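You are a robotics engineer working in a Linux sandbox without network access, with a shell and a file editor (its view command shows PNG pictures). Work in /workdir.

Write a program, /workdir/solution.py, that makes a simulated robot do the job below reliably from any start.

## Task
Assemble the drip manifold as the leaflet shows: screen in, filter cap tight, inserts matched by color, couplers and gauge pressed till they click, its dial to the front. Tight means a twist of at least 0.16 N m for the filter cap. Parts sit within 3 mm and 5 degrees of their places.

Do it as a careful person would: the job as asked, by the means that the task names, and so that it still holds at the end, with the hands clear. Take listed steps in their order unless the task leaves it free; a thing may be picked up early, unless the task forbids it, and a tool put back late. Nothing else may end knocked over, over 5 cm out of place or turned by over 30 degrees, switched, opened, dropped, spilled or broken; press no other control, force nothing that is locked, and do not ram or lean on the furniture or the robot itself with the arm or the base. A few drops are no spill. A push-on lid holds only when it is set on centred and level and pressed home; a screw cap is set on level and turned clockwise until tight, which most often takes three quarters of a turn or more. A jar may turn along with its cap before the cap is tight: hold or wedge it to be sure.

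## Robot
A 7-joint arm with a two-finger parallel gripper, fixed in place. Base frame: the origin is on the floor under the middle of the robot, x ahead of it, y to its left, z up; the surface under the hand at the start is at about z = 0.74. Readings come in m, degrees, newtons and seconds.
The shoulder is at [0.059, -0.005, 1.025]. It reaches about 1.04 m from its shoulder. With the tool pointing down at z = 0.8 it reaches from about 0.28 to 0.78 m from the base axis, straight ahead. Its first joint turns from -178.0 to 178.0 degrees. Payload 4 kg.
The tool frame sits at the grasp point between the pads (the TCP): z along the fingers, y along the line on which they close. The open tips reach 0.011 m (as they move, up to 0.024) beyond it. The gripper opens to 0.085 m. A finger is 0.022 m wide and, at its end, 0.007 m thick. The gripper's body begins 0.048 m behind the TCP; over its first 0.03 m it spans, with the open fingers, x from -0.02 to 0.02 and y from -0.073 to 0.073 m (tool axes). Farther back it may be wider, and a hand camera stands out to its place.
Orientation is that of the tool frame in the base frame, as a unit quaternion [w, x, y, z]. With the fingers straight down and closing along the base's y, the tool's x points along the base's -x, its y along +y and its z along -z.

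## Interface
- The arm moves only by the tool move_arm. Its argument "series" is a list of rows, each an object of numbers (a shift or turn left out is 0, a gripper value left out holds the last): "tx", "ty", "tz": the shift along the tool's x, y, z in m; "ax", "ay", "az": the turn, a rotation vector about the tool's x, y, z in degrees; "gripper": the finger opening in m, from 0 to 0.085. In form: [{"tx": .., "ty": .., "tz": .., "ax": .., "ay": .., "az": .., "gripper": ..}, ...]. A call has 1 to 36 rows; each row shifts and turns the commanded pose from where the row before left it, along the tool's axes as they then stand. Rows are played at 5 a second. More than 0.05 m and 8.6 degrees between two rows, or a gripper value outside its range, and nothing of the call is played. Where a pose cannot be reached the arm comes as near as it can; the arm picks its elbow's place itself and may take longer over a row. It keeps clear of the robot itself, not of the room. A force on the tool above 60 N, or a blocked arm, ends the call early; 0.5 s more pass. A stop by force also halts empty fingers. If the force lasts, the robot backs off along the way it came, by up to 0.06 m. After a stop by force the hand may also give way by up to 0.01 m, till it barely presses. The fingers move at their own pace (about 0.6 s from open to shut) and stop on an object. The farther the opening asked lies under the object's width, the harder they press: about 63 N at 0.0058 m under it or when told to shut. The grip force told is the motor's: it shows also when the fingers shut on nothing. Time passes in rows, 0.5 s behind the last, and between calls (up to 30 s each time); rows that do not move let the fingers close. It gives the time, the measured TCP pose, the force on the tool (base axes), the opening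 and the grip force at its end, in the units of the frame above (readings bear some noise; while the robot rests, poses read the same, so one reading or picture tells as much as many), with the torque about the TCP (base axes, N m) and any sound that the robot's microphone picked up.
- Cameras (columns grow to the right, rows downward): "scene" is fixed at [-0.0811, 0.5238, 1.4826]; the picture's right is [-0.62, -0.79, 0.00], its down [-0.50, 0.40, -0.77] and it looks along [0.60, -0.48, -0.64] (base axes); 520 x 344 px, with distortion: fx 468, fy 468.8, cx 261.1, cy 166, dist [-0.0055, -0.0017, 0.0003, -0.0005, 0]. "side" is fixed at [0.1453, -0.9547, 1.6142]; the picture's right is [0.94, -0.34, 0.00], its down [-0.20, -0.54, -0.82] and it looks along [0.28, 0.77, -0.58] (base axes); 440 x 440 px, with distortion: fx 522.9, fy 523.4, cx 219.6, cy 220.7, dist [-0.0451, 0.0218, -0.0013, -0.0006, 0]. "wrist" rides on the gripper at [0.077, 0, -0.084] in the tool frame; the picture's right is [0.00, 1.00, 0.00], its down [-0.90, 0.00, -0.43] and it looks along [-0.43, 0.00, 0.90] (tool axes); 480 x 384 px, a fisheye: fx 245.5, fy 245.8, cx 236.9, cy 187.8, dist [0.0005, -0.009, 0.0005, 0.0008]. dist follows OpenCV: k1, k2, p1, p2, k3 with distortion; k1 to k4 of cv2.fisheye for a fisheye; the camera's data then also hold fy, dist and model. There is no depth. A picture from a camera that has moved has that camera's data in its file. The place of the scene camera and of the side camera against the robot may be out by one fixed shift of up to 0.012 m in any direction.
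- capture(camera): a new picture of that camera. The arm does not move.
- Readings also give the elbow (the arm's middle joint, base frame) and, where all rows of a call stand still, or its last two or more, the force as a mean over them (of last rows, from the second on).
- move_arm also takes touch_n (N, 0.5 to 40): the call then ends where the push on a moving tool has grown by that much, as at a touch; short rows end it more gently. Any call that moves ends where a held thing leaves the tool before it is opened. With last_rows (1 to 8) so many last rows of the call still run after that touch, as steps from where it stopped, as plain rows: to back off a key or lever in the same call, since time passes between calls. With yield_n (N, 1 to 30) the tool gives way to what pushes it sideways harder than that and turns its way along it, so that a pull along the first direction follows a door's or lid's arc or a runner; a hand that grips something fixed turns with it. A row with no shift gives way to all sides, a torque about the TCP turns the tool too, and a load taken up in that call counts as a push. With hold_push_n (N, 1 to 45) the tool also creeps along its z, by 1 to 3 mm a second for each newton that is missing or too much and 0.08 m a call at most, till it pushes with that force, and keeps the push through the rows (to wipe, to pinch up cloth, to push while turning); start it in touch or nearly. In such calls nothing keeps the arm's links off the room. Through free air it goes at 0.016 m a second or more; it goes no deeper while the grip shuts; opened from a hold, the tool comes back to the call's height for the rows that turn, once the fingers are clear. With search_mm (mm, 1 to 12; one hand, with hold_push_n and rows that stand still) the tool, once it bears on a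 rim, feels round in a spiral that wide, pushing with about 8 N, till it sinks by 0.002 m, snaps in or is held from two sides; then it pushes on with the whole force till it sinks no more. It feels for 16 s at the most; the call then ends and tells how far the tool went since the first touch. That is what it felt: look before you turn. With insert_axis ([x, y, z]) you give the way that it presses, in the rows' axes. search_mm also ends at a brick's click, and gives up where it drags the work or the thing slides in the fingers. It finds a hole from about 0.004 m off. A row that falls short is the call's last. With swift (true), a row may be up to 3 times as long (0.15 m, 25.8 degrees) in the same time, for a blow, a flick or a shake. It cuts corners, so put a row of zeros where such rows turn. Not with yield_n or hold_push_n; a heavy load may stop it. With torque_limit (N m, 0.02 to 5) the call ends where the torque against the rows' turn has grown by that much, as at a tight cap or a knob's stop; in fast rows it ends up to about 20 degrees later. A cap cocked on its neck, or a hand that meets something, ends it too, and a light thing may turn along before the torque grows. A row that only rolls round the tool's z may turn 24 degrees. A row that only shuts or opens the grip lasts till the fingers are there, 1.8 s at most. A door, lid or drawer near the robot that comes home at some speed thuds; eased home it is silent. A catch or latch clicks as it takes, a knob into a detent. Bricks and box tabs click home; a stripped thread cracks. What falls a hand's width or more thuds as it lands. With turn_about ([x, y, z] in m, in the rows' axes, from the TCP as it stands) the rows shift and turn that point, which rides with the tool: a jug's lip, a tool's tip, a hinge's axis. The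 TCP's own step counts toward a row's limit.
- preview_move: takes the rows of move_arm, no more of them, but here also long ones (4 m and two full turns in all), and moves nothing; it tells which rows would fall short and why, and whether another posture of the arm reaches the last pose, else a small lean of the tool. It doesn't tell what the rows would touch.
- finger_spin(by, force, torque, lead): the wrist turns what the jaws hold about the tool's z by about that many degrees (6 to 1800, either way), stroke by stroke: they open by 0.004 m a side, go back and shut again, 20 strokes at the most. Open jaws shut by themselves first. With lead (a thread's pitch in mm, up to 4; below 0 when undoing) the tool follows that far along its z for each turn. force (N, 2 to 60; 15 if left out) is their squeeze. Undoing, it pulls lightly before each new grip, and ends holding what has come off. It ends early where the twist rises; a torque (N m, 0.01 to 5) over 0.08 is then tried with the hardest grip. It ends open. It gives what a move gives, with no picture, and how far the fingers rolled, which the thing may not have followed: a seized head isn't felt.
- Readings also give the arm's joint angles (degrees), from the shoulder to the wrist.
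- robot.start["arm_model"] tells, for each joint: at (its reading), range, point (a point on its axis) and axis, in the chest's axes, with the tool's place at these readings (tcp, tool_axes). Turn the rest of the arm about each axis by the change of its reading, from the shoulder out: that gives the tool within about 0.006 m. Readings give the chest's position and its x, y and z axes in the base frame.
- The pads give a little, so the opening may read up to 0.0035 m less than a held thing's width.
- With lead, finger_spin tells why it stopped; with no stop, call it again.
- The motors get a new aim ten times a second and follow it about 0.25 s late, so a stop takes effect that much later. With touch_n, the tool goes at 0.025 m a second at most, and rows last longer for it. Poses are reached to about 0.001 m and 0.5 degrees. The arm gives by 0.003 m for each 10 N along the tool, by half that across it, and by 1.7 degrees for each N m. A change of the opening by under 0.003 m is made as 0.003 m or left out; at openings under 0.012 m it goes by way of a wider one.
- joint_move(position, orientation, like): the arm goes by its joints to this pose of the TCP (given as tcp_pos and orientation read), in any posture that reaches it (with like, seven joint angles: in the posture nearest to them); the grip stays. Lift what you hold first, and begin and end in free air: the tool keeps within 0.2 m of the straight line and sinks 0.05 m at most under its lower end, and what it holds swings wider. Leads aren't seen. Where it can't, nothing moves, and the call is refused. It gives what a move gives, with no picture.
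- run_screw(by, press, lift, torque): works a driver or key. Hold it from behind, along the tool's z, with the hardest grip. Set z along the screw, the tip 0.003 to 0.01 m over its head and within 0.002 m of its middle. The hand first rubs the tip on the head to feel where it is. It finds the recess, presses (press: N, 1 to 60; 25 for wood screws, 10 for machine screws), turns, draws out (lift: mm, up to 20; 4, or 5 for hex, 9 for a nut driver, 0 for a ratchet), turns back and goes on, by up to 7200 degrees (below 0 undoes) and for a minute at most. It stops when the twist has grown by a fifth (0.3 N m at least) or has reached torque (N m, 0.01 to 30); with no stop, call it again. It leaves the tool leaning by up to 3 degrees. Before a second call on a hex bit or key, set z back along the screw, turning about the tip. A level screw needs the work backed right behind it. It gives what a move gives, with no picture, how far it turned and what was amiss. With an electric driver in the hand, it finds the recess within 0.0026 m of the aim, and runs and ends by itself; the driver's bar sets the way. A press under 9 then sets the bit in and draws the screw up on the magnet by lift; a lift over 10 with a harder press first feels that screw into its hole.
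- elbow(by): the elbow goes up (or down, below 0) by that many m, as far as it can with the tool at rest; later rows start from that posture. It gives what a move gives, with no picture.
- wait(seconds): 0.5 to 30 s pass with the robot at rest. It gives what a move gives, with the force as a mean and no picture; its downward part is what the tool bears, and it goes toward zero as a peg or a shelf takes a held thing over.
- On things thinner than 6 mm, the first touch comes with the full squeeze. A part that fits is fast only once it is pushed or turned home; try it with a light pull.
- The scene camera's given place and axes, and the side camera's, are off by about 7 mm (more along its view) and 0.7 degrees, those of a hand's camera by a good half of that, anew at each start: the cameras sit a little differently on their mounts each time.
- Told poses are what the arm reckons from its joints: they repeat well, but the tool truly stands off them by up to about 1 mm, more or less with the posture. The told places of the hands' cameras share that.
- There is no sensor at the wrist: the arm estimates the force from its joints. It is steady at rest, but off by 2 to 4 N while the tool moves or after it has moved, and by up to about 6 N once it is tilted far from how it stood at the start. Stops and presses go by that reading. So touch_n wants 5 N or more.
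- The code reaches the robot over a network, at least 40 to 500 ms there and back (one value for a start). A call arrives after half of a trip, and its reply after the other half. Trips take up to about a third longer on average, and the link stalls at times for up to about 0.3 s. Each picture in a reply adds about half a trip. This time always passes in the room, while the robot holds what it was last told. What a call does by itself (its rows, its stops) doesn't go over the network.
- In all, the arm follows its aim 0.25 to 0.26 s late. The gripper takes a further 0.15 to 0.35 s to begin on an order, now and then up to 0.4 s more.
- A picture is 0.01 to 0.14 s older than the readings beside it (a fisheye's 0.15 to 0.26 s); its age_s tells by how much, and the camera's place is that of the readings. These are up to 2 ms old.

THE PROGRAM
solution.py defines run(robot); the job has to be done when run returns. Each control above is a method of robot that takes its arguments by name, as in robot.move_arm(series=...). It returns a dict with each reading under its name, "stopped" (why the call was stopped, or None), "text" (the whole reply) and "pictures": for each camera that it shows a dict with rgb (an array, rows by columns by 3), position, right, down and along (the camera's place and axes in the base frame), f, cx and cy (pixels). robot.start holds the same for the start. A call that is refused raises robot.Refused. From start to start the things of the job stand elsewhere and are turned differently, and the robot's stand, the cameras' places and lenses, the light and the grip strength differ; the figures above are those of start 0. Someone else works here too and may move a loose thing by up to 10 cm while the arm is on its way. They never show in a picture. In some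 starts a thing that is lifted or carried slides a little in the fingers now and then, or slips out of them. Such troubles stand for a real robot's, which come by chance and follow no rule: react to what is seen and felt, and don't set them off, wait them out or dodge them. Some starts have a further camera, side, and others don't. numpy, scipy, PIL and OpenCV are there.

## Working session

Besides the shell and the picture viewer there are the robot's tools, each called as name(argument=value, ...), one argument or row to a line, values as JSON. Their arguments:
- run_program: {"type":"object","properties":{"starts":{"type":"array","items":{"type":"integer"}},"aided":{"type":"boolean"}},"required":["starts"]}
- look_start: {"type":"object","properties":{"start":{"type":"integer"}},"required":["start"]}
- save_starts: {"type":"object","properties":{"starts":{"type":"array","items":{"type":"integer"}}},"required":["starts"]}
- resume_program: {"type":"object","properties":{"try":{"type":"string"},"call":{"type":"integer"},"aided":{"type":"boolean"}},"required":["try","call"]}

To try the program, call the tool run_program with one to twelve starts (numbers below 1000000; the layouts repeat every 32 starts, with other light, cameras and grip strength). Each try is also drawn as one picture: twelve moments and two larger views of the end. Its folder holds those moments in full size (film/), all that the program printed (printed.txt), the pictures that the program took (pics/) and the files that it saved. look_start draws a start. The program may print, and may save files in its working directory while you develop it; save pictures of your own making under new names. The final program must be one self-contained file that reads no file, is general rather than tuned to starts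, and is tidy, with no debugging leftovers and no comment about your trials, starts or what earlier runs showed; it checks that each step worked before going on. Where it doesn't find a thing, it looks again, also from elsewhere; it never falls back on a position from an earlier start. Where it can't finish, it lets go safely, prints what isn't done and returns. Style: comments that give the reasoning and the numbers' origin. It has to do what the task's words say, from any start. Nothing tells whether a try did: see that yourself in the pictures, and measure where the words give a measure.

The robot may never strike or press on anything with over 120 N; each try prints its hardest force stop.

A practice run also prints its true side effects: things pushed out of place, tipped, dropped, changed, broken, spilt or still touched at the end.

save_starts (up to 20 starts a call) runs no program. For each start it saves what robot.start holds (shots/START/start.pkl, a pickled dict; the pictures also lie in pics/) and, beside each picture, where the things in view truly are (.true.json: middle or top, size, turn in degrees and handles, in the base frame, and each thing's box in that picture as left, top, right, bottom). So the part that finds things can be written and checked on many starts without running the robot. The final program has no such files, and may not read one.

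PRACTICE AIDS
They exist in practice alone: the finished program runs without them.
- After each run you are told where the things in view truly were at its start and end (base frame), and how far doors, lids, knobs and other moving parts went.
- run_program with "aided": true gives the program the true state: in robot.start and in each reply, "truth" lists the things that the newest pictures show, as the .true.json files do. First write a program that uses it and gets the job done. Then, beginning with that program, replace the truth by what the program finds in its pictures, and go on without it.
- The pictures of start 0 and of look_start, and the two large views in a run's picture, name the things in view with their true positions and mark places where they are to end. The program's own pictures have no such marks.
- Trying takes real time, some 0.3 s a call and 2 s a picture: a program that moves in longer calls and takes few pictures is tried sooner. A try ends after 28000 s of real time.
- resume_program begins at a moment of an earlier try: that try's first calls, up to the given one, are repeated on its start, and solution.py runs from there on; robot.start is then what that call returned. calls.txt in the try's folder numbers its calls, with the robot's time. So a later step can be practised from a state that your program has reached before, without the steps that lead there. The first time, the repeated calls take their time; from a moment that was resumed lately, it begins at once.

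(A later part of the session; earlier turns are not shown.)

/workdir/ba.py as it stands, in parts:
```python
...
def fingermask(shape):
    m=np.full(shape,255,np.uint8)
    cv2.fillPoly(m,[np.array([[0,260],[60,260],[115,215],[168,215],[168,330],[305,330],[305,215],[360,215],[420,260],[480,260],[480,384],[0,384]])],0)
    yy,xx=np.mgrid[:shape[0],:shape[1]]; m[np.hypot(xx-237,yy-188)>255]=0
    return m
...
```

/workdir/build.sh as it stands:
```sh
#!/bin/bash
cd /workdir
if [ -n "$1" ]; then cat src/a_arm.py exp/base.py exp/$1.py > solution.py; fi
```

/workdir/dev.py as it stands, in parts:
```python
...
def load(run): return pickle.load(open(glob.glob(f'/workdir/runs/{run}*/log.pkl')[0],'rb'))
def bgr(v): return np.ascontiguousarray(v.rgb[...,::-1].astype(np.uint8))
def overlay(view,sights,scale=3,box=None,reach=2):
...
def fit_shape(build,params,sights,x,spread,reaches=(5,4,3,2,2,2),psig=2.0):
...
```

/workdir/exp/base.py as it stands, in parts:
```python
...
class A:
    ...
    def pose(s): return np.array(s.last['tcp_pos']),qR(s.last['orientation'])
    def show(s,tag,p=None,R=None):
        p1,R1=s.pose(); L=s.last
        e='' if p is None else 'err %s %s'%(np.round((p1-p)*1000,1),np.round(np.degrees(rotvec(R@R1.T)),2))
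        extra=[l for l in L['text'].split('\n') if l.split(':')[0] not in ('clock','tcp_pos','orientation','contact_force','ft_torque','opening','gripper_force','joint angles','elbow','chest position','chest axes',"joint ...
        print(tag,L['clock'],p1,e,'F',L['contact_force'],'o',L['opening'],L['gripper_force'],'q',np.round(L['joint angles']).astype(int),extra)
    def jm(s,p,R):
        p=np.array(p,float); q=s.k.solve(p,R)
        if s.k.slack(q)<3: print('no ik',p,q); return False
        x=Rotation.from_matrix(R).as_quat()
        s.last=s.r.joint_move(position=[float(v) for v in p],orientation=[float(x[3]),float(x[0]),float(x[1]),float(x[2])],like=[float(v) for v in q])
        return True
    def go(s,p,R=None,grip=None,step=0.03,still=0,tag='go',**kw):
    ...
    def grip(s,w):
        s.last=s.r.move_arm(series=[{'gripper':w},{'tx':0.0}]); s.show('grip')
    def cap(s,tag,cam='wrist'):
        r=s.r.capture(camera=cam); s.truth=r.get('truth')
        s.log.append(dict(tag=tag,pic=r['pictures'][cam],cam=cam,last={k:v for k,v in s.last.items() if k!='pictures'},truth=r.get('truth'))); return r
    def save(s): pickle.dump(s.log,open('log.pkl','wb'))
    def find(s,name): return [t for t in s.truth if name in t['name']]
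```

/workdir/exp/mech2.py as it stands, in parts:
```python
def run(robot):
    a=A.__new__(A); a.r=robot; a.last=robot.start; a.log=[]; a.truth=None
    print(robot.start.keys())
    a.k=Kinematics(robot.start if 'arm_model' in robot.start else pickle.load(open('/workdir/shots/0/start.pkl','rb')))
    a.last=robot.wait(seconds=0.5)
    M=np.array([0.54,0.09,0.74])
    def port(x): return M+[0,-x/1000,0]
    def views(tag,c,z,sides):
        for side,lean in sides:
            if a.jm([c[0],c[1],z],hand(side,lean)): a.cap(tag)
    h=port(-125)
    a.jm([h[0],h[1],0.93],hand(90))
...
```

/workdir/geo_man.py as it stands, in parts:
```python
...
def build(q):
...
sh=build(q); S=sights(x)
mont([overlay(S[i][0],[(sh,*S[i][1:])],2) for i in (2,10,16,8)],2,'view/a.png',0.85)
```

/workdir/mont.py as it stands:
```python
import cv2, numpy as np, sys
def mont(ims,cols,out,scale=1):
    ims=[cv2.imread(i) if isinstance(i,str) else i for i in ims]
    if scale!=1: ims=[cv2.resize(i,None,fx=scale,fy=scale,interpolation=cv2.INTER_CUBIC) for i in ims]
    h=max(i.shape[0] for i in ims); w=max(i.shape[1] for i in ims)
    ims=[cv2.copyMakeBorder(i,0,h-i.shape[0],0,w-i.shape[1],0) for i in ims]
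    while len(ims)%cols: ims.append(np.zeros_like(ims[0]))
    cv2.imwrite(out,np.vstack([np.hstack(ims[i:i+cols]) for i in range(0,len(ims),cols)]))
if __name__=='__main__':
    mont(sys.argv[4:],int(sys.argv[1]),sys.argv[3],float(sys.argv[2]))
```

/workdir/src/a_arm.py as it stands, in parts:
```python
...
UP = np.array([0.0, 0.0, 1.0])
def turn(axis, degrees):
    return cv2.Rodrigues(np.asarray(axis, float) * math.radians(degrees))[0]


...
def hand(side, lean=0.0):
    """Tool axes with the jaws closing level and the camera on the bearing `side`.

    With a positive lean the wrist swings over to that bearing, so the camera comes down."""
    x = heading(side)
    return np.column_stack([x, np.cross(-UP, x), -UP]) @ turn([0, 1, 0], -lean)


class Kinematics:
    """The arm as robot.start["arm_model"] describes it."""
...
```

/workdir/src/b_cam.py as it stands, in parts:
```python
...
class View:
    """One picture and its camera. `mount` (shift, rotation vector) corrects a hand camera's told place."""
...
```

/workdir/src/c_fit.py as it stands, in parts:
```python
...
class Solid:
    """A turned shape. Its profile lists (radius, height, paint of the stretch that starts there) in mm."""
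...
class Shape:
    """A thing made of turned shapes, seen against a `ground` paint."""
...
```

resume_program(
  try="runs/006_start0",
  call=57,
  aided=true,
)

```text
start 0: the program ran to its end; ended at 309 s after 52 calls; force stops 0; side effects: none; picture: runs/007_start0/film.png
truly, at the start (base frame, m): filter screen middle [0.4, 0.317, 0.775], turned -75.0 degrees; red flow insert middle [0.617, -0.184, 0.761], turned -93.0 degrees; green flow insert middle [0.525, -0.179, 0.761], turned -93.0 degrees; blue flow insert middle [0.571, -0.182, 0.761], turned -93.0 degrees; filter cap middle [0.574, 0.398, 0.762], turned -109.0 degrees; pressure gauge middle [0.669, -0.187, 0.781], turned -93.0 degrees; hose coupler middle [0.395, -0.164, 0.768], turned -59.0 degrees; hose coupler middle [0.583, -0.303, 0.768], turned -82.0 degrees; hose coupler middle [0.762, -0.253, 0.768], turned -58.0 degrees; parts holder middle [0.597, -0.183, 0.751], turned -93.0 degrees
truly, at the end (base frame, m): filter screen middle [0.54, 0.215, 0.807], turned -75.0 degrees; red flow insert middle [0.54, 0.06, 0.816], turned -93.0 degrees; green flow insert middle [0.525, -0.179, 0.761], turned -93.0 degrees; blue flow insert middle [0.571, -0.182, 0.761], turned -93.0 degrees; filter cap middle [0.54, 0.215, 0.826], turned -105.0 degrees; pressure gauge middle [0.669, -0.187, 0.781], turned -93.0 degrees; hose coupler middle [0.395, -0.164, 0.768], turned -59.0 degrees; hose coupler middle [0.583, -0.303, 0.768], turned -82.0 degrees; hose coupler middle [0.762, -0.253, 0.768], turned -58.0 degrees; drip manifold middle [0.54, 0.09, 0.779], turned -90.0 degrees; parts holder middle [0.597, -0.183, 0.751], turned -93.0 degrees; leaflet middle [0.853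, 0.028, 0.873], turned -77.0 degrees
-1 86  1 54 65] []
spin 208.7 [0.5406 0.2149 0.8477]  F [1.2, -0.4, -0.9] o 0.0715 0.0 q [ 36  42  20  86 -16  55 -37] ['mean force: [1.23, -0.45, -0.82]', 'fingers rolled: 335.0', 'strokes: 4', 'stopped: the twist at the wrist rose to the torque asked for']
[{'name': 'filter cap', 'centre': [0.54, 0.215, 0.826], 'size': [0.049, 0.047, 0.044], 'yaw': -105.0, 'tilt': 0, 'foot_top_z': [0.804, 0.848]}]
go 211.0 [0.5397 0.215  0.9295] err [-0.3  0.  -0.5] [0. 0. 0.] F [1.4, -0.9, -2.0] o 0.0853 0.0 q [ 37  36  22  80 -13  66 -39] []
grip 274.2 [ 0.6172 -0.1839  0.8797]  F [1.9, -1.6, -2.1] o 0.0295 0.0 q [-18  46   2  69  -1  65 -70] ['mean force: [1.81, -1.63, -2.11]']
go 287.9 [ 0.6163 -0.1835  0.8101] err [-0.7  0.5  0.1] [-0.16  0.    0.08] F [0.4, -0.4, -2.1] o 0.0295 0.1 q [-18  50   1  73  -1  57 -71] []
go 289.6 [ 0.6176 -0.1844  0.7949] err [ 0.6 -0.4  2.9] [ 0.08  0.57 -0.  ] F [-1.7, 2.1, 4.5] o 0.0295 0.0 q [-18  51   1  74  -1  54 -71] []
grip 291.8 [ 0.6169 -0.1846  0.7921]  F [0.7, 0.4, 0.1] o 0.014 16.3 q [-18  52   1  74  -1  54 -71] ['mean force: [0.22, 0.96, 1.47]']
go 293.9 [ 0.6179 -0.1834  0.8297] err [ 0.9  0.6 -0.3] [ 0.08 -0.08  0.  ] F [2.1, -1.5, -1.9] o 0.014 16.6 q [-18  49   2  72  -2  59 -71] []
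go 295.8 [ 0.6166 -0.1845  0.9005] err [-0.4 -0.5  0.5] [0. 0. 0.] F [2.2, -1.3, -0.3] o 0.014 16.4 q [-18  44   2  68  -2  68 -70] []
go 299.9 [0.5405 0.0591 0.8708] err [ 0.5 -0.9 -1.2] [-0.   -0.49 -0.  ] F [2.0, -1.4, -1.5] o 0.014 16.6 q [  8  34   2  94  -1  52 -96] []
ins 302.8 [0.5403 0.06   0.847 ] err [0.3 0.  7. ] [0. 0. 0.] F [1.9, 0.5, -0.8] o 0.014 16.5 q [  8  36   2  95  -1  49 -96] ["stopped in row 7: the force on the tool changed by as much as was asked; the commanded pose now lies on the row's line, as far along as the tool got"]
[{'name': 'red flow insert', 'centre': [0.54, 0.06, 0.816], 'size': [0.014, 0.014, 0.032], 'yaw': -93.0, 'tilt': 0, 'foot_top_z': [0.8, 0.832]}]
grip 304.9 [0.5403 0.06   0.847 ]  F [1.8, 0.4, -1.7] o 0.03 0.1 q [  8  36   2  95  -1  49 -96] ['mean force: [1.85, 0.42, -1.63]']
[{'name': 'red flow insert', 'centre': [0.54, 0.06, 0.816], 'size': [0.014, 0.014, 0.032], 'yaw': -93.0, 'tilt': 0, 'foot_top_z': [0.8, 0.832]}]
go 306.6 [0.5393 0.0601 0.8806] err [-0.7  0.1  0.6] [ 0.    0.   -0.08] F [0.8, -2.4, -2.5] o 0.03 0.0 q [  8  33   2  93  -1  54 -96] []
go 308.7 [0.5404 0.0604 0.9193] err [ 0.4  0.4 -0.7] [-0.08  0.08  0.08] F [1.2, -1.3, -1.7] o 0.0853 0.0 q [  8  30   2  90  -1  60 -96] []
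```

```bash
cd /workdir; cat > show.py <<'E'
from dev import *
L=load(sys.argv[1]); idx=eval(sys.argv[2]); box=eval(sys.argv[3]) if len(sys.argv)>3 else (120,110,360,350)
print([(i,l['tag']) for i,l in enumerate(L)])
ims=[]
for i in idx:
    im=bgr(View(L[i]['pic']))[box[1]:box[3],box[0]:box[2]][::-1,::-1].copy()
    im=cv2.resize(im,None,fx=400/im.shape[1],fy=400/im.shape[1],interpolation=cv2.INTER_CUBIC)
    cv2.putText(im,f"{i} {L[i]['tag']}",(4,16),0,0.55,(0,255,255),1); ims.append(im)
mont(ims,4,'view/a.png')
E
python3 show.py 007 "[1,2,3,4,6,7,11,14,15,17,18,21]"
```

```text
[(0, 'cap_in'), (1, 'cap_in'), (2, 'gauge'), (3, 'gauge'), (4, 'gauge'), (5, 'gauge'), (6, 'gauge'), (7, 'gauge'), (8, 'gauge'), (9, 'insert'), (10, 'insert'), (11, 'insert'), (12, 'insert'), (13, 'insert'), (14, 'insert'), (15, 'insert_h'), (16, 'insert_h'), (17, 'insert_h'), (18, 'insert_h'), (19, 'insert_h'), (20, 'insert_in'), (21, 'insert_in')]
```

View /workdir/view/a.png

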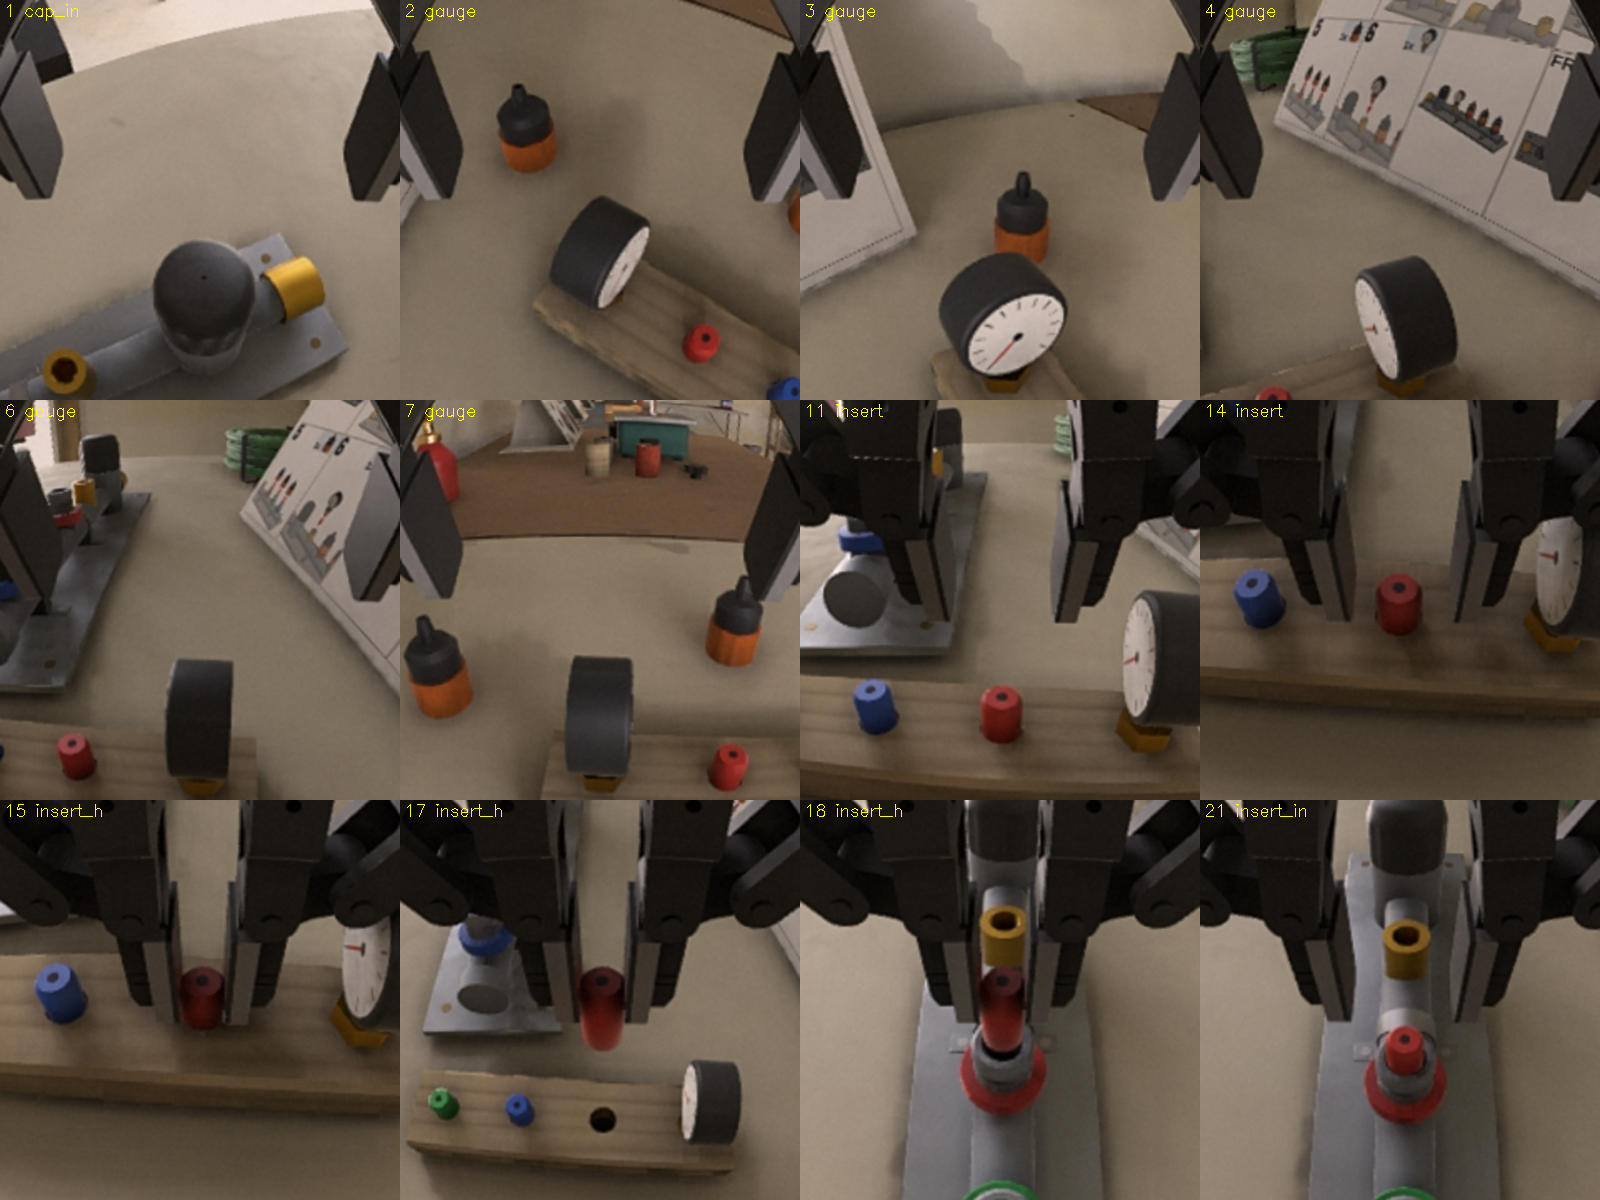

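```bash
cd /workdir; tail -2 runs/007_start0/calls.txt; head -c 400 runs/007_start0/printed.txt; cat > exp/mech3.py <<'E'
def run(robot):
    a=A.__new__(A); a.r=robot; a.last=robot.start; a.log=[]; a.truth=None
    a.k=Kinematics(robot.start if 'arm_model' in robot.start else pickle.load(open('/workdir/shots/0/start.pkl','rb')))
    a.last=robot.wait(seconds=0.5)
    M=np.array([0.54,0.09,0.74])
    def port(x): return M+[0,-x/1000,0]
    def views(tag,c,z,sides):
        for side,lean in sides:
            if a.jm([c[0],c[1],z],hand(side,lean)): a.cap(tag)
    c=np.array([0.583,-0.303,0.768])
    a.jm([c[0],c[1],0.92],hand(-90))
    views('coupler',c,0.83,[(-120,0),(-150,25),(-90,30),(-90,-25),(0,0),(60,25),(-90,0)])
    a.go([c[0],c[1],0.775],still=1); a.cap('coupler')
    a.grip(0.02); a.cap('coupler_h')
    a.go([c[0],c[1],0.90]); a.cap('coupler_h')
    h=port(30)
    a.jm([h[0],h[1],0.9],hand(-90))
    a.go([h[0],h[1],0.875],still=1); a.cap('coupler_h')
    a.go([h[0],h[1],0.83],touch_n=8,step=0.005,tag='ins'); a.cap('coupler_h')
    for f in (15,30,45):
        a.last=robot.move_arm(series=[{'tz':0.0}]*10,hold_push_n=f); a.show('push%d'%f)
    a.cap('coupler_h'); print(a.find('coupler'))
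    a.go(a.pose()[0]+[0,0,0.02],touch_n=8,step=0.003,tag='pull')
    a.grip(0.06); a.cap('coupler_in')
    a.go([h[0],h[1],0.92],grip=0.085);a.cap('coupler_in'); print(a.find('coupler'))
    c=np.array([0.669,-0.187,0.781])
    a.jm([c[0],c[1],0.92],hand(-93))
    a.go([c[0],c[1],0.85],grip=0.045,still=1)
    a.go([c[0],c[1],0.808],still=1); a.cap('gauge')
    a.grip(0.01); a.cap('gauge_h')
    a.go([c[0],c[1],0.92]); a.cap('gauge_h')
    h=port(-45)
    a.jm([h[0],h[1],0.92],hand(-90))
    a.go([h[0],h[1],0.885],still=1); a.cap('gauge_h')
    a.go([h[0],h[1],0.84],touch_n=8,step=0.005,tag='ins'); a.cap('gauge_h')
    for f in (15,30,45):
        a.last=robot.move_arm(series=[{'tz':0.0}]*10,hold_push_n=f); a.show('push%d'%f)
    a.cap('gauge_h'); print(a.find('gauge'))
    a.go(a.pose()[0]+[0,0,0.02],touch_n=8,step=0.003,tag='pull')
    a.grip(0.05); a.cap('gauge_in')
    a.go([h[0],h[1],0.93],grip=0.085);a.cap('gauge_in'); print(a.find('gauge'))
    views('gauge_in',h,0.91,[(-130,35),(130,35),(0,30),(90,40)])
    a.save()
E
./build.sh mech3
```

```text
108 306.9 s capture
109 308.7 s move_arm
dict_keys(['stopped', 'text', 'clock', 'tcp_pos', 'orientation', 'contact_force', 'ft_torque', 'opening', 'gripper_force', 'joint angles', 'elbow', "joints allow a turn about the tool's z of", 'chest position', 'chest axes', 'truth', 'pictures', 'arm_model'])
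go 176.6 [0.5397 0.2153 0.8496] err [-0.3  0.3 -0.4] [0. 0. 0.] F [1.5, -0.6, -1.1] o 0.0853 0.1 q [23 40 -1 86  1 54 65] []
spin 208.7 [0.5
```

resume_program(
  try="runs/007_start0",
  call=109,
  aided=true,
)

```text
start 0: the program ran to its end; ended at 431 s after 66 calls; force stops 0; side effects: none; picture: runs/008_start0/film.png
truly, at the start (base frame, m): filter screen middle [0.4, 0.317, 0.775], turned -75.0 degrees; red flow insert middle [0.617, -0.184, 0.761], turned -93.0 degrees; green flow insert middle [0.525, -0.179, 0.761], turned -93.0 degrees; blue flow insert middle [0.571, -0.182, 0.761], turned -93.0 degrees; filter cap middle [0.574, 0.398, 0.762], turned -109.0 degrees; pressure gauge middle [0.669, -0.187, 0.781], turned -93.0 degrees; hose coupler middle [0.395, -0.164, 0.768], turned -59.0 degrees; hose coupler middle [0.583, -0.303, 0.768], turned -82.0 degrees; hose coupler middle [0.762, -0.253, 0.768], turned -58.0 degrees; parts holder middle [0.597, -0.183, 0.751], turned -93.0 degrees
truly, at the end (base frame, m): red flow insert middle [0.54, 0.06, 0.816], turned -103.0 degrees; green flow insert middle [0.525, -0.179, 0.761], turned -93.0 degrees; blue flow insert middle [0.571, -0.182, 0.761], turned -93.0 degrees; filter cap middle [0.54, 0.215, 0.826], turned -105.0 degrees; pressure gauge middle [0.54, 0.135, 0.828], turned -90.0 degrees; hose coupler middle [0.395, -0.164, 0.768], turned -59.0 degrees; hose coupler middle [0.54, 0.06, 0.826], turned -87.0 degrees; hose coupler middle [0.762, -0.253, 0.768], turned -58.0 degrees; drip manifold middle [0.54, 0.09, 0.779], turned -90.0 degrees; leaflet middle [0.853, 0.028, 0.873], turned -77.0 degrees; parts holder middle [0.597, -0.183, 0.751],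 turned -93.0 degrees
_top_z': [0.798, 0.854]}, {'name': 'hose coupler', 'centre': [0.762, -0.253, 0.768], 'size': [0.034, 0.032, 0.056], 'yaw': -58.0, 'tilt': 0, 'foot_top_z': [0.74, 0.796]}]
go 379.5 [ 0.67   -0.1862  0.8503] err [1.  0.8 0.3] [0.08 0.08 0.49] F [-0.4, -0.5, -0.5] o 0.0452 0.1 q [-17  54   1  56   0  70 -76] []
go 380.9 [ 0.6685 -0.1865  0.8075] err [-0.5  0.5 -0.5] [0. 0. 0.] F [-0.6, -1.2, -1.4] o 0.0452 0.1 q [-17  57   1  59  -1  64 -76] []
grip 383.7 [ 0.6687 -0.1864  0.8079]  F [-0.2, -1.3, -1.0] o 0.02 51.6 q [-17  57   1  59  -1  64 -76] ['mean force: [-0.4, -1.28, -1.21]']
go 385.8 [ 0.6688 -0.1874  0.9196] err [-0.2 -0.4 -0.4] [-0.08 -0.08  0.  ] F [0.0, -0.2, -2.9] o 0.02 52.6 q [-16  51   2  50  -1  79 -75] []
go 390.3 [0.54   0.1344 0.8846] err [ 0.  -0.6 -0.4] [ 0.08 -0.08  0.  ] F [-0.7, -0.8, -3.2] o 0.02 52.2 q [  16   35    0   90    0   56 -106] []
ins 393.2 [0.5398 0.1357 0.8551] err [-0.2  0.7 15.1] [0. 0. 0.] F [0.5, -1.8, -1.6] o 0.02 52.5 q [  16   37    0   92    0   51 -106] ["stopped in row 8: the force on the tool changed by as much as was asked; the commanded pose now lies on the row's line, as far along as the tool got"]
push15 396.5 [0.5403 0.1358 0.8549]  F [-3.2, -2.4, 15.3] o 0.02 52.7 q [  16   37    1   92    0   51 -106] ['mean force: [-2.71, -2.13, 13.35]']
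push30 399.3 [0.5405 0.1365 0.8538]  F [-7.2, -3.9, 28.8] o 0.02 52.6 q [  16   37    1   92    0   51 -106] ['mean force: [-7.07, -3.76, 28.05]', 'heard: snap']
push45 402.1 [0.5405 0.1365 0.8538]  F [-12.3, -5.3, 44.7] o 0.02 51.8 q [  16   37    1   92    0   51 -106] ['mean force: [-11.92, -5.2, 43.23]']
[{'name': 'pressure gauge', 'centre': [0.54, 0.135, 0.828], 'size': [0.042, 0.022, 0.071], 'yaw': -90.0, 'tilt': 0, 'foot_top_z': [0.792, 0.863]}]
pull 403.8 [0.5404 0.1365 0.8537] err [ -0.1   0.  -20.1] [0. 0. 0.] F [0.5, -1.8, 0.5] o 0.02 52.8 q [  17   37    1   92   -1   51 -105] ["stopped in row 2: the force on the tool changed by as much as was asked; the commanded pose now lies on the row's line, as far along as the tool got"]
grip 405.4 [0.5399 0.1353 0.8537]  F [0.0, -2.0, -1.4] o 0.0496 0.0 q [  16   37    1   92   -1   51 -105] ['mean force: [0.5, -1.79, -1.27]']
go 407.3 [0.5395 0.1352 0.9304] err [-0.5  0.2  0.4] [-0.08  0.08  0.  ] F [0.5, -2.3, -2.4] o 0.0853 0.1 q [  17   31    2   86   -1   62 -105] []
[{'name': 'pressure gauge', 'centre': [0.54, 0.135, 0.828], 'size': [0.042, 0.022, 0.071], 'yaw': -90.0, 'tilt': 0, 'foot_top_z': [0.792, 0.863]}]
```

```bash
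cd /workdir; cut -c1-330 runs/008_start0/printed.txt | head -12; python3 show.py 008 "[1,2,7,8,10,11,13,14,16,18,19,20,21,23,24,26]"
```

```text
go 347.4 [ 0.5825 -0.3035  0.7753] err [-0.5 -0.5  0.3] [-0.08 -0.08  0.  ] F [1.3, -0.2, -2.5] o 0.0853 0.0 q [-30  55   2  69  -2  55 -59] []
grip 349.8 [ 0.5826 -0.3036  0.7758]  F [1.2, -0.3, -2.3] o 0.0332 62.7 q [-30  55   2  69  -2  55 -59] ['mean force: [1.27, -0.23, -2.36]']
go 352.1 [ 0.5826 -0.3025  0.8999] err [-0.4  0.5 -0.1] [ 0.   -0.16  0.  ] F [-0.5, -0.6, -3.3] o 0.0332 63.0 q [-29  47   3  62  -2  71 -58] []
go 356.7 [0.5397 0.0604 0.8745] err [-0.3  0.4 -0.5] [0. 0. 0.] F [1.2, 0.1, -1.1] o 0.0332 62.6 q [  8  34   2  94  -2  53 -96] []
ins 360.1 [0.5406 0.0595 0.8351] err [ 0.6 -0.5  5.1] [0. 0. 0.] F [0.9, -0.3, -1.2] o 0.0332 62.8 q [  8  37   1  96  -1  47 -96] ["stopped in row 9: the force on the tool changed by as much as was asked; the commanded pose now lies on the row's line, as far along as the tool got"]
push15 363.3 [0.5408 0.0598 0.8348]  F [-3.0, 0.0, 14.8] o 0.0332 62.8 q [  8  37   1  96  -1  47 -96] ['mean force: [-2.85, -0.18, 13.88]']
push30 366.1 [0.5403 0.0598 0.8338]  F [-8.1, -1.3, 30.2] o 0.0332 62.5 q [  8  37   1  96  -1  46 -96] ['mean force: [-7.72, -1.2, 28.48]', 'heard: snap']
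push45 368.9 [0.5405 0.06   0.8299]  F [-12.8, -2.7, 44.7] o 0.0328 62.7 q [  8  38   1  96  -1  46 -96] ['mean force: [-11.75, -2.37, 42.07]']
[{'name': 'hose coupler', 'centre': [0.395, -0.164, 0.768], 'size': [0.034, 0.032, 0.056], 'yaw': -59.0, 'tilt': 0, 'foot_top_z': [0.74, 0.796]}, {'name': 'hose coupler', 'centre': [0.54, 0.06, 0.826], 'size': [0.034, 0.032, 0.056], 'yaw': -87.0, 'tilt': 0, 'foot_top_z': [0.798, 0.854]}, {'name': 'hose coupler', 'centre': [0.762
pull 370.6 [0.5405 0.06   0.8299] err [  0.   0. -20.] [ 0.08 -0.24 -0.  ] F [-0.1, -0.7, -1.1] o 0.0328 62.4 q [  8  38   2  96  -2  46 -95] ["stopped in row 2: the force on the tool changed by as much as was asked; the commanded pose now lies on the row's line, as far along as the tool got"]
grip 372.4 [0.5399 0.059  0.83  ]  F [-0.7, -1.0, -1.0] o 0.0603 0.0 q [  8  38   2  96  -2  46 -95] ['mean force: [-0.27, -0.58, -1.1]']
go 374.7 [0.5403 0.0601 0.9197] err [ 0.3  0.1 -0.3] [0.08 0.08 0.  ] F [0.7, -1.9, -2.3] o 0.0853 0.1 q [  9  30   3  90  -2  60 -95] []
[(0, 'coupler'), (1, 'coupler'), (2, 'coupler'), (3, 'coupler'), (4, 'coupler'), (5, 'coupler'), (6, 'coupler'), (7, 'coupler'), (8, 'coupler_h'), (9, 'coupler_h'), (10, 'coupler_h'), (11, 'coupler_h'), (12, 'coupler_h'), (13, 'coupler_in'), (14, 'coupler_in'), (15, 'gauge'), (16, 'gauge_h'), (17, 'gauge_h'), (18, 'gauge_h'), (19, 'gauge_h'), (20, 'gauge_h'), (21, 'gauge_in'), (22, 'gauge_in'), (23, 'gauge_in'), (24, 'gauge_in'), (25, 'gauge_in'), (26, 'gauge_in')]
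```

View /workdir/view/a.png

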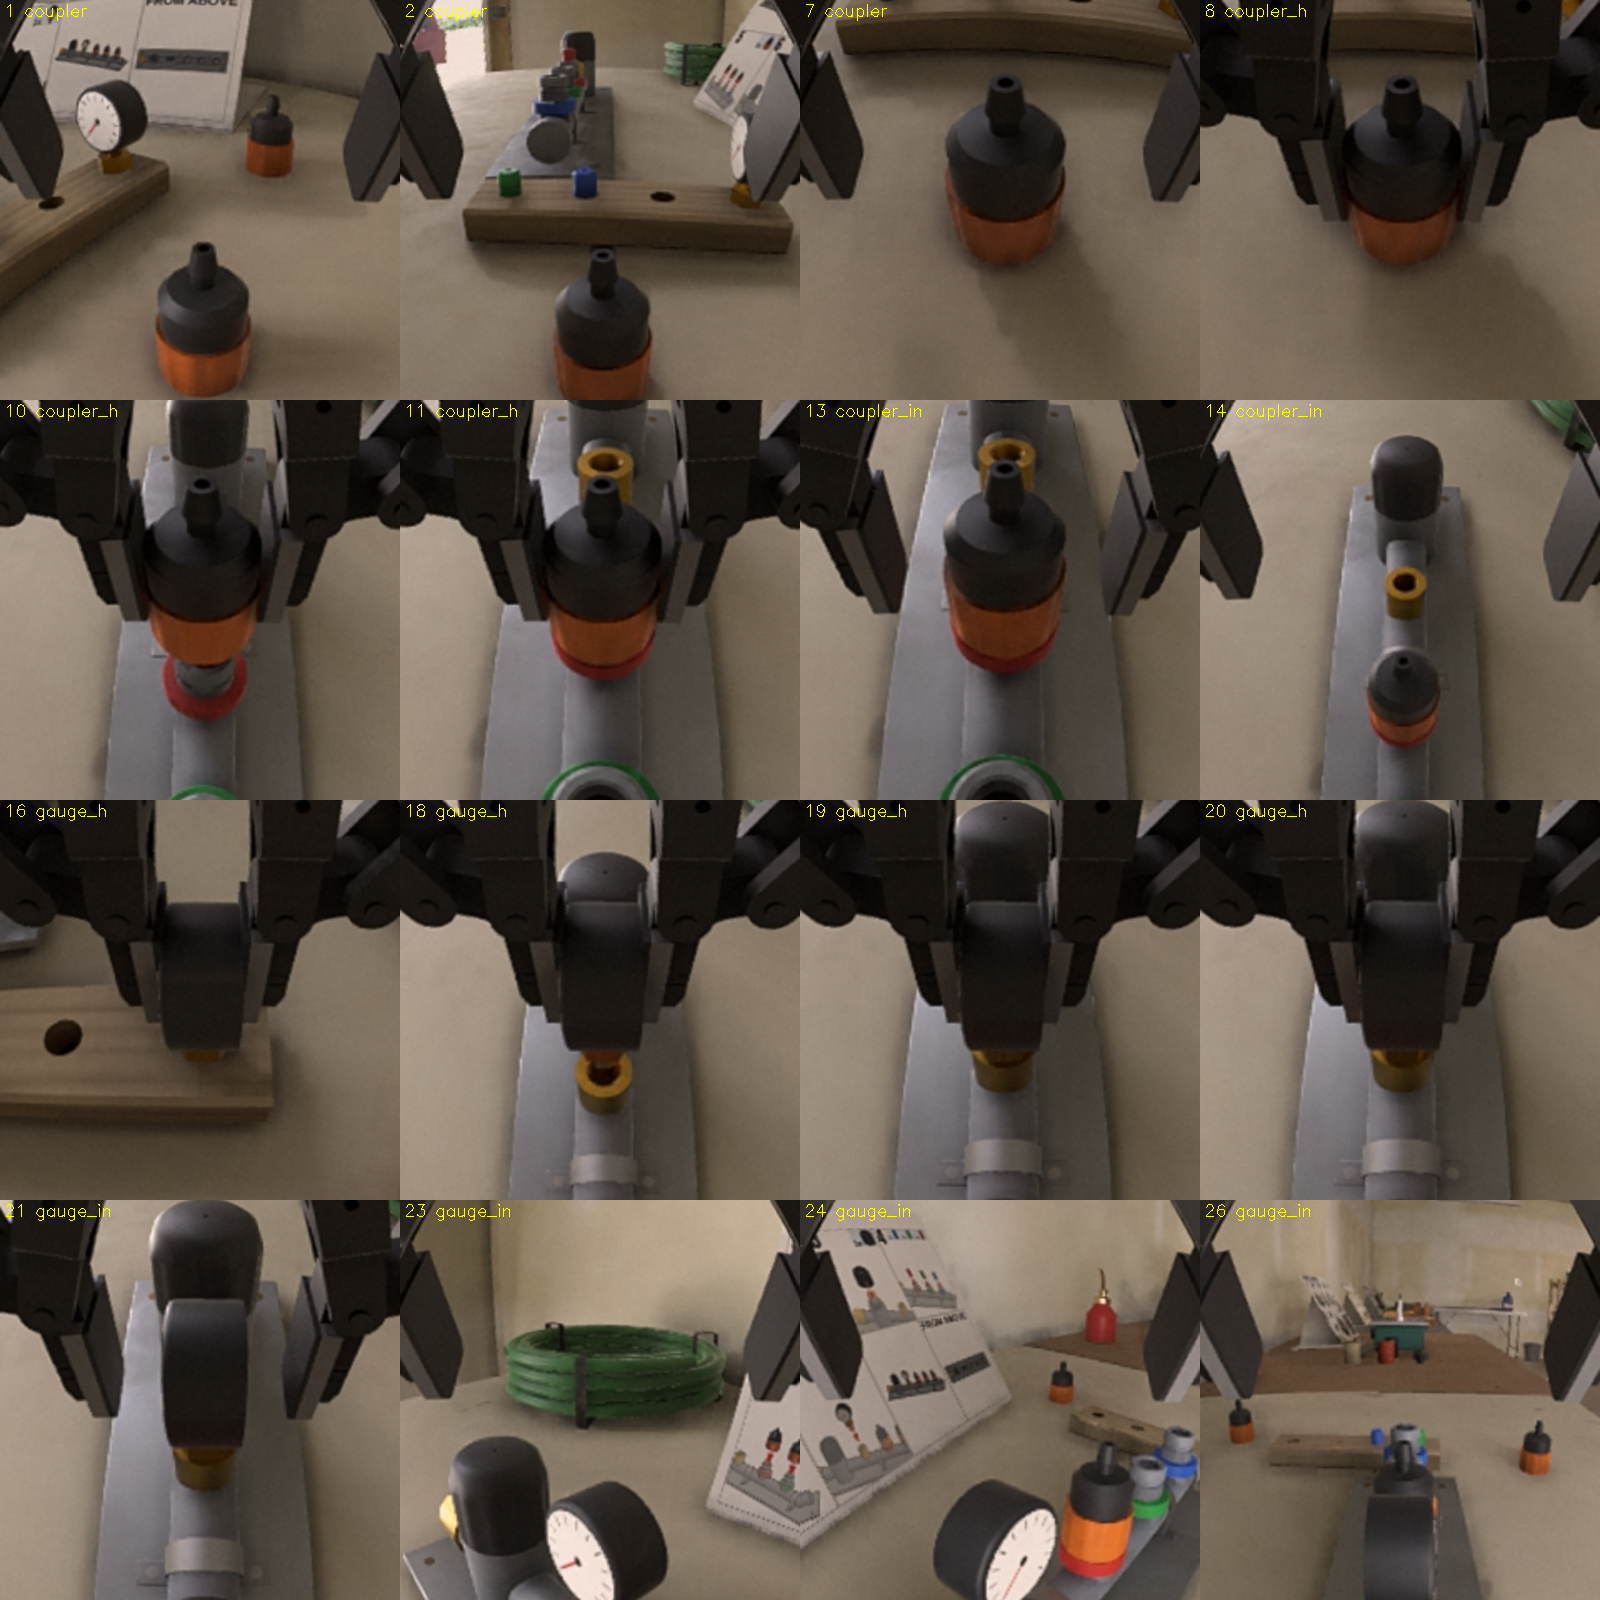

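```bash
cd /workdir; cat > geo_parts.py <<'E'
from dev import *
from ba import fingermask
mount=np.r_[np.array([-3.16,-1.0,5.45])/1000,np.radians([0.07,-0.16,-0.56])]
def views(run,tag,drop=()):
    V=[View(l['pic'],mount) for i,l in enumerate(load(run)) if l['tag']==tag and i not in drop]
    for v in V: v.free=fingermask(v.free.shape)>0; v.free[200:330,172:300]=True
    return V
ims=[]
def do(V,build,par,p0,yaw=0,show=(0,1,2,3),box=400,scale=4):
    def sights(x): return [(v,turn(UP,yaw+x[2]),np.array(p0)+[x[0],x[1],0]) for v in V]
    x,q=fit_shape(build,par,sights,[0,0,0],[.002,.002,2],reaches=(6,5,4,3,2,2,2))
    print(x,q); sh=build(q); S=sights(x)
    for i in show: ims.append(overlay(S[i][0],[(sh,*S[i][1:])],scale,box))
def screen(q):
    g=type('o',(),q)
    return Shape([Solid([(0,0,'yellow'),(g.r0,0,'yellow'),(g.r0,g.h0,'yellow'),(g.r1,g.h0,'mesh'),(g.r1,g.h1,'yellow'),(g.r2,g.h1,'yellow'),(g.r2,g.h2,'yellow'),(g.r3,g.h3,'yellow'),(0,g.h3,'')])])
do(views('006','screen'),screen,dict(r0=12.5,h0=5,r1=11.5,h1=60,r2=13,h2=68,r3=11,h3=70),[0.4,0.317,0.74],show=(1,2,4,6),scale=3.5)
def cap(q):
    g=type('o',(),q)
    return Shape([Solid([(0,0,'black'),(g.r0,0,'black'),(g.r1,g.h1,'black'),(g.r2,g.h2,'black'),(g.r3,g.h3,'black'),(0,g.h3,'')])])
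do(views('006','cap'),cap,dict(r0=24,r1=24,h1=36,r2=21.5,h2=41.5,r3=16,h3=44),[0.574,0.398,0.74],show=(0,1,3,5),scale=3)
def coupler(q):
    g=type('o',(),q)
    return Shape([Solid([(0,0,'orange'),(g.r0,0,'orange'),(g.r0,g.h0,'orange'),(g.r1,g.h0,'black'),(g.r1,g.h1,'black'),(g.r2,g.h2,'black'),(g.r4,g.h4,'black'),(g.r3,g.h3,'black'),(0,g.h3,'')])])
do(views('008','coupler'),coupler,dict(r0=16.7,h0=22,r1=15,h1=35,r2=5,h2=42,r4=5,h4=47,r3=3.5,h3=56),[0.583,-0.303,0.74],show=(1,2,6,7),scale=3.5)
def gauge(q):
    g=type('o',(),q)
    return Shape([Solid([(0,-g.b,'black'),(g.r,-g.b,'black'),(g.r,g.f,'black'),(g.w,g.f,'white'),(0,g.f,'')],(0,0,g.z),(0,-1,0)),
      Solid([(0,0,'brass'),(6.5,0,'brass'),(6.5,g.h0,'brass'),(g.rh,g.h0,'brass'),(g.rh,g.h1,'brass'),(5,g.h1,'brass'),(5,31,'')])])
V=views('007','gauge')
do(V,gauge,dict(b=10,f=10,r=21,w=19,z=50,h0=16,h1=23,rh=9),[0.669,-0.187,0.746],-93,show=(1,2,4,5),scale=3.5)
def insert(q):
    g=type('o',(),q)
    return Shape([Solid([(g.r,17,'red'),(g.r,g.h1,'red'),(g.r2,g.h,'red'),(g.d,g.h,'hole'),(0,g.h,'')])])
V=views('007','insert')+views('007','gauge')
do(V,insert,dict(r=7,h1=31,r2=6.3,h=32,d=1.8),[0.617,-0.184,0.745],show=(0,2,4,5),scale=6)
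mont(ims,4,'view/a.png',0.9)
E
python3 geo_parts.py
```

```text
n 1000 median 0.324 agree 0.818
[-0.0001 -0.0009 -0.0003] {'r0': 12.44, 'h0': 7.89, 'r1': 12.09, 'h1': 61.21, 'r2': 12.91, 'h2': 67.57, 'r3': 10.98, 'h3': 70.36}
n 1156 median 0.287 agree 0.78
[ 0.0006 -0.0009 -0.0015] {'r0': 24.07, 'r1': 24.17, 'h1': 30.16, 'r2': 20.83, 'h2': 40.86, 'r3': 16.0, 'h3': 44.0}
n 1361 median 0.324 agree 0.686
[-0.0002 -0.001  -0.0004] {'r0': 17.18, 'h0': 23.26, 'r1': 15.32, 'h1': 37.46, 'r2': 5.0, 'h2': 42.0, 'r4': 4.89, 'h4': 46.99, 'r3': 3.57, 'h3': 55.96}
n 1249 median 0.341 agree 0.717
[-0.0005 -0.0012 -0.6787] {'b': 10.04, 'f': 10.12, 'r': 20.76, 'w': 18.13, 'z': 50.38, 'h0': 16.0, 'h1': 23.0, 'rh': 9.76}
n 740 median 0.262 agree 0.865
[-0.0005 -0.0014 -0.0001] {'r': 6.93, 'h1': 29.74, 'r2': 5.47, 'h': 32.16, 'd': 1.74}
```

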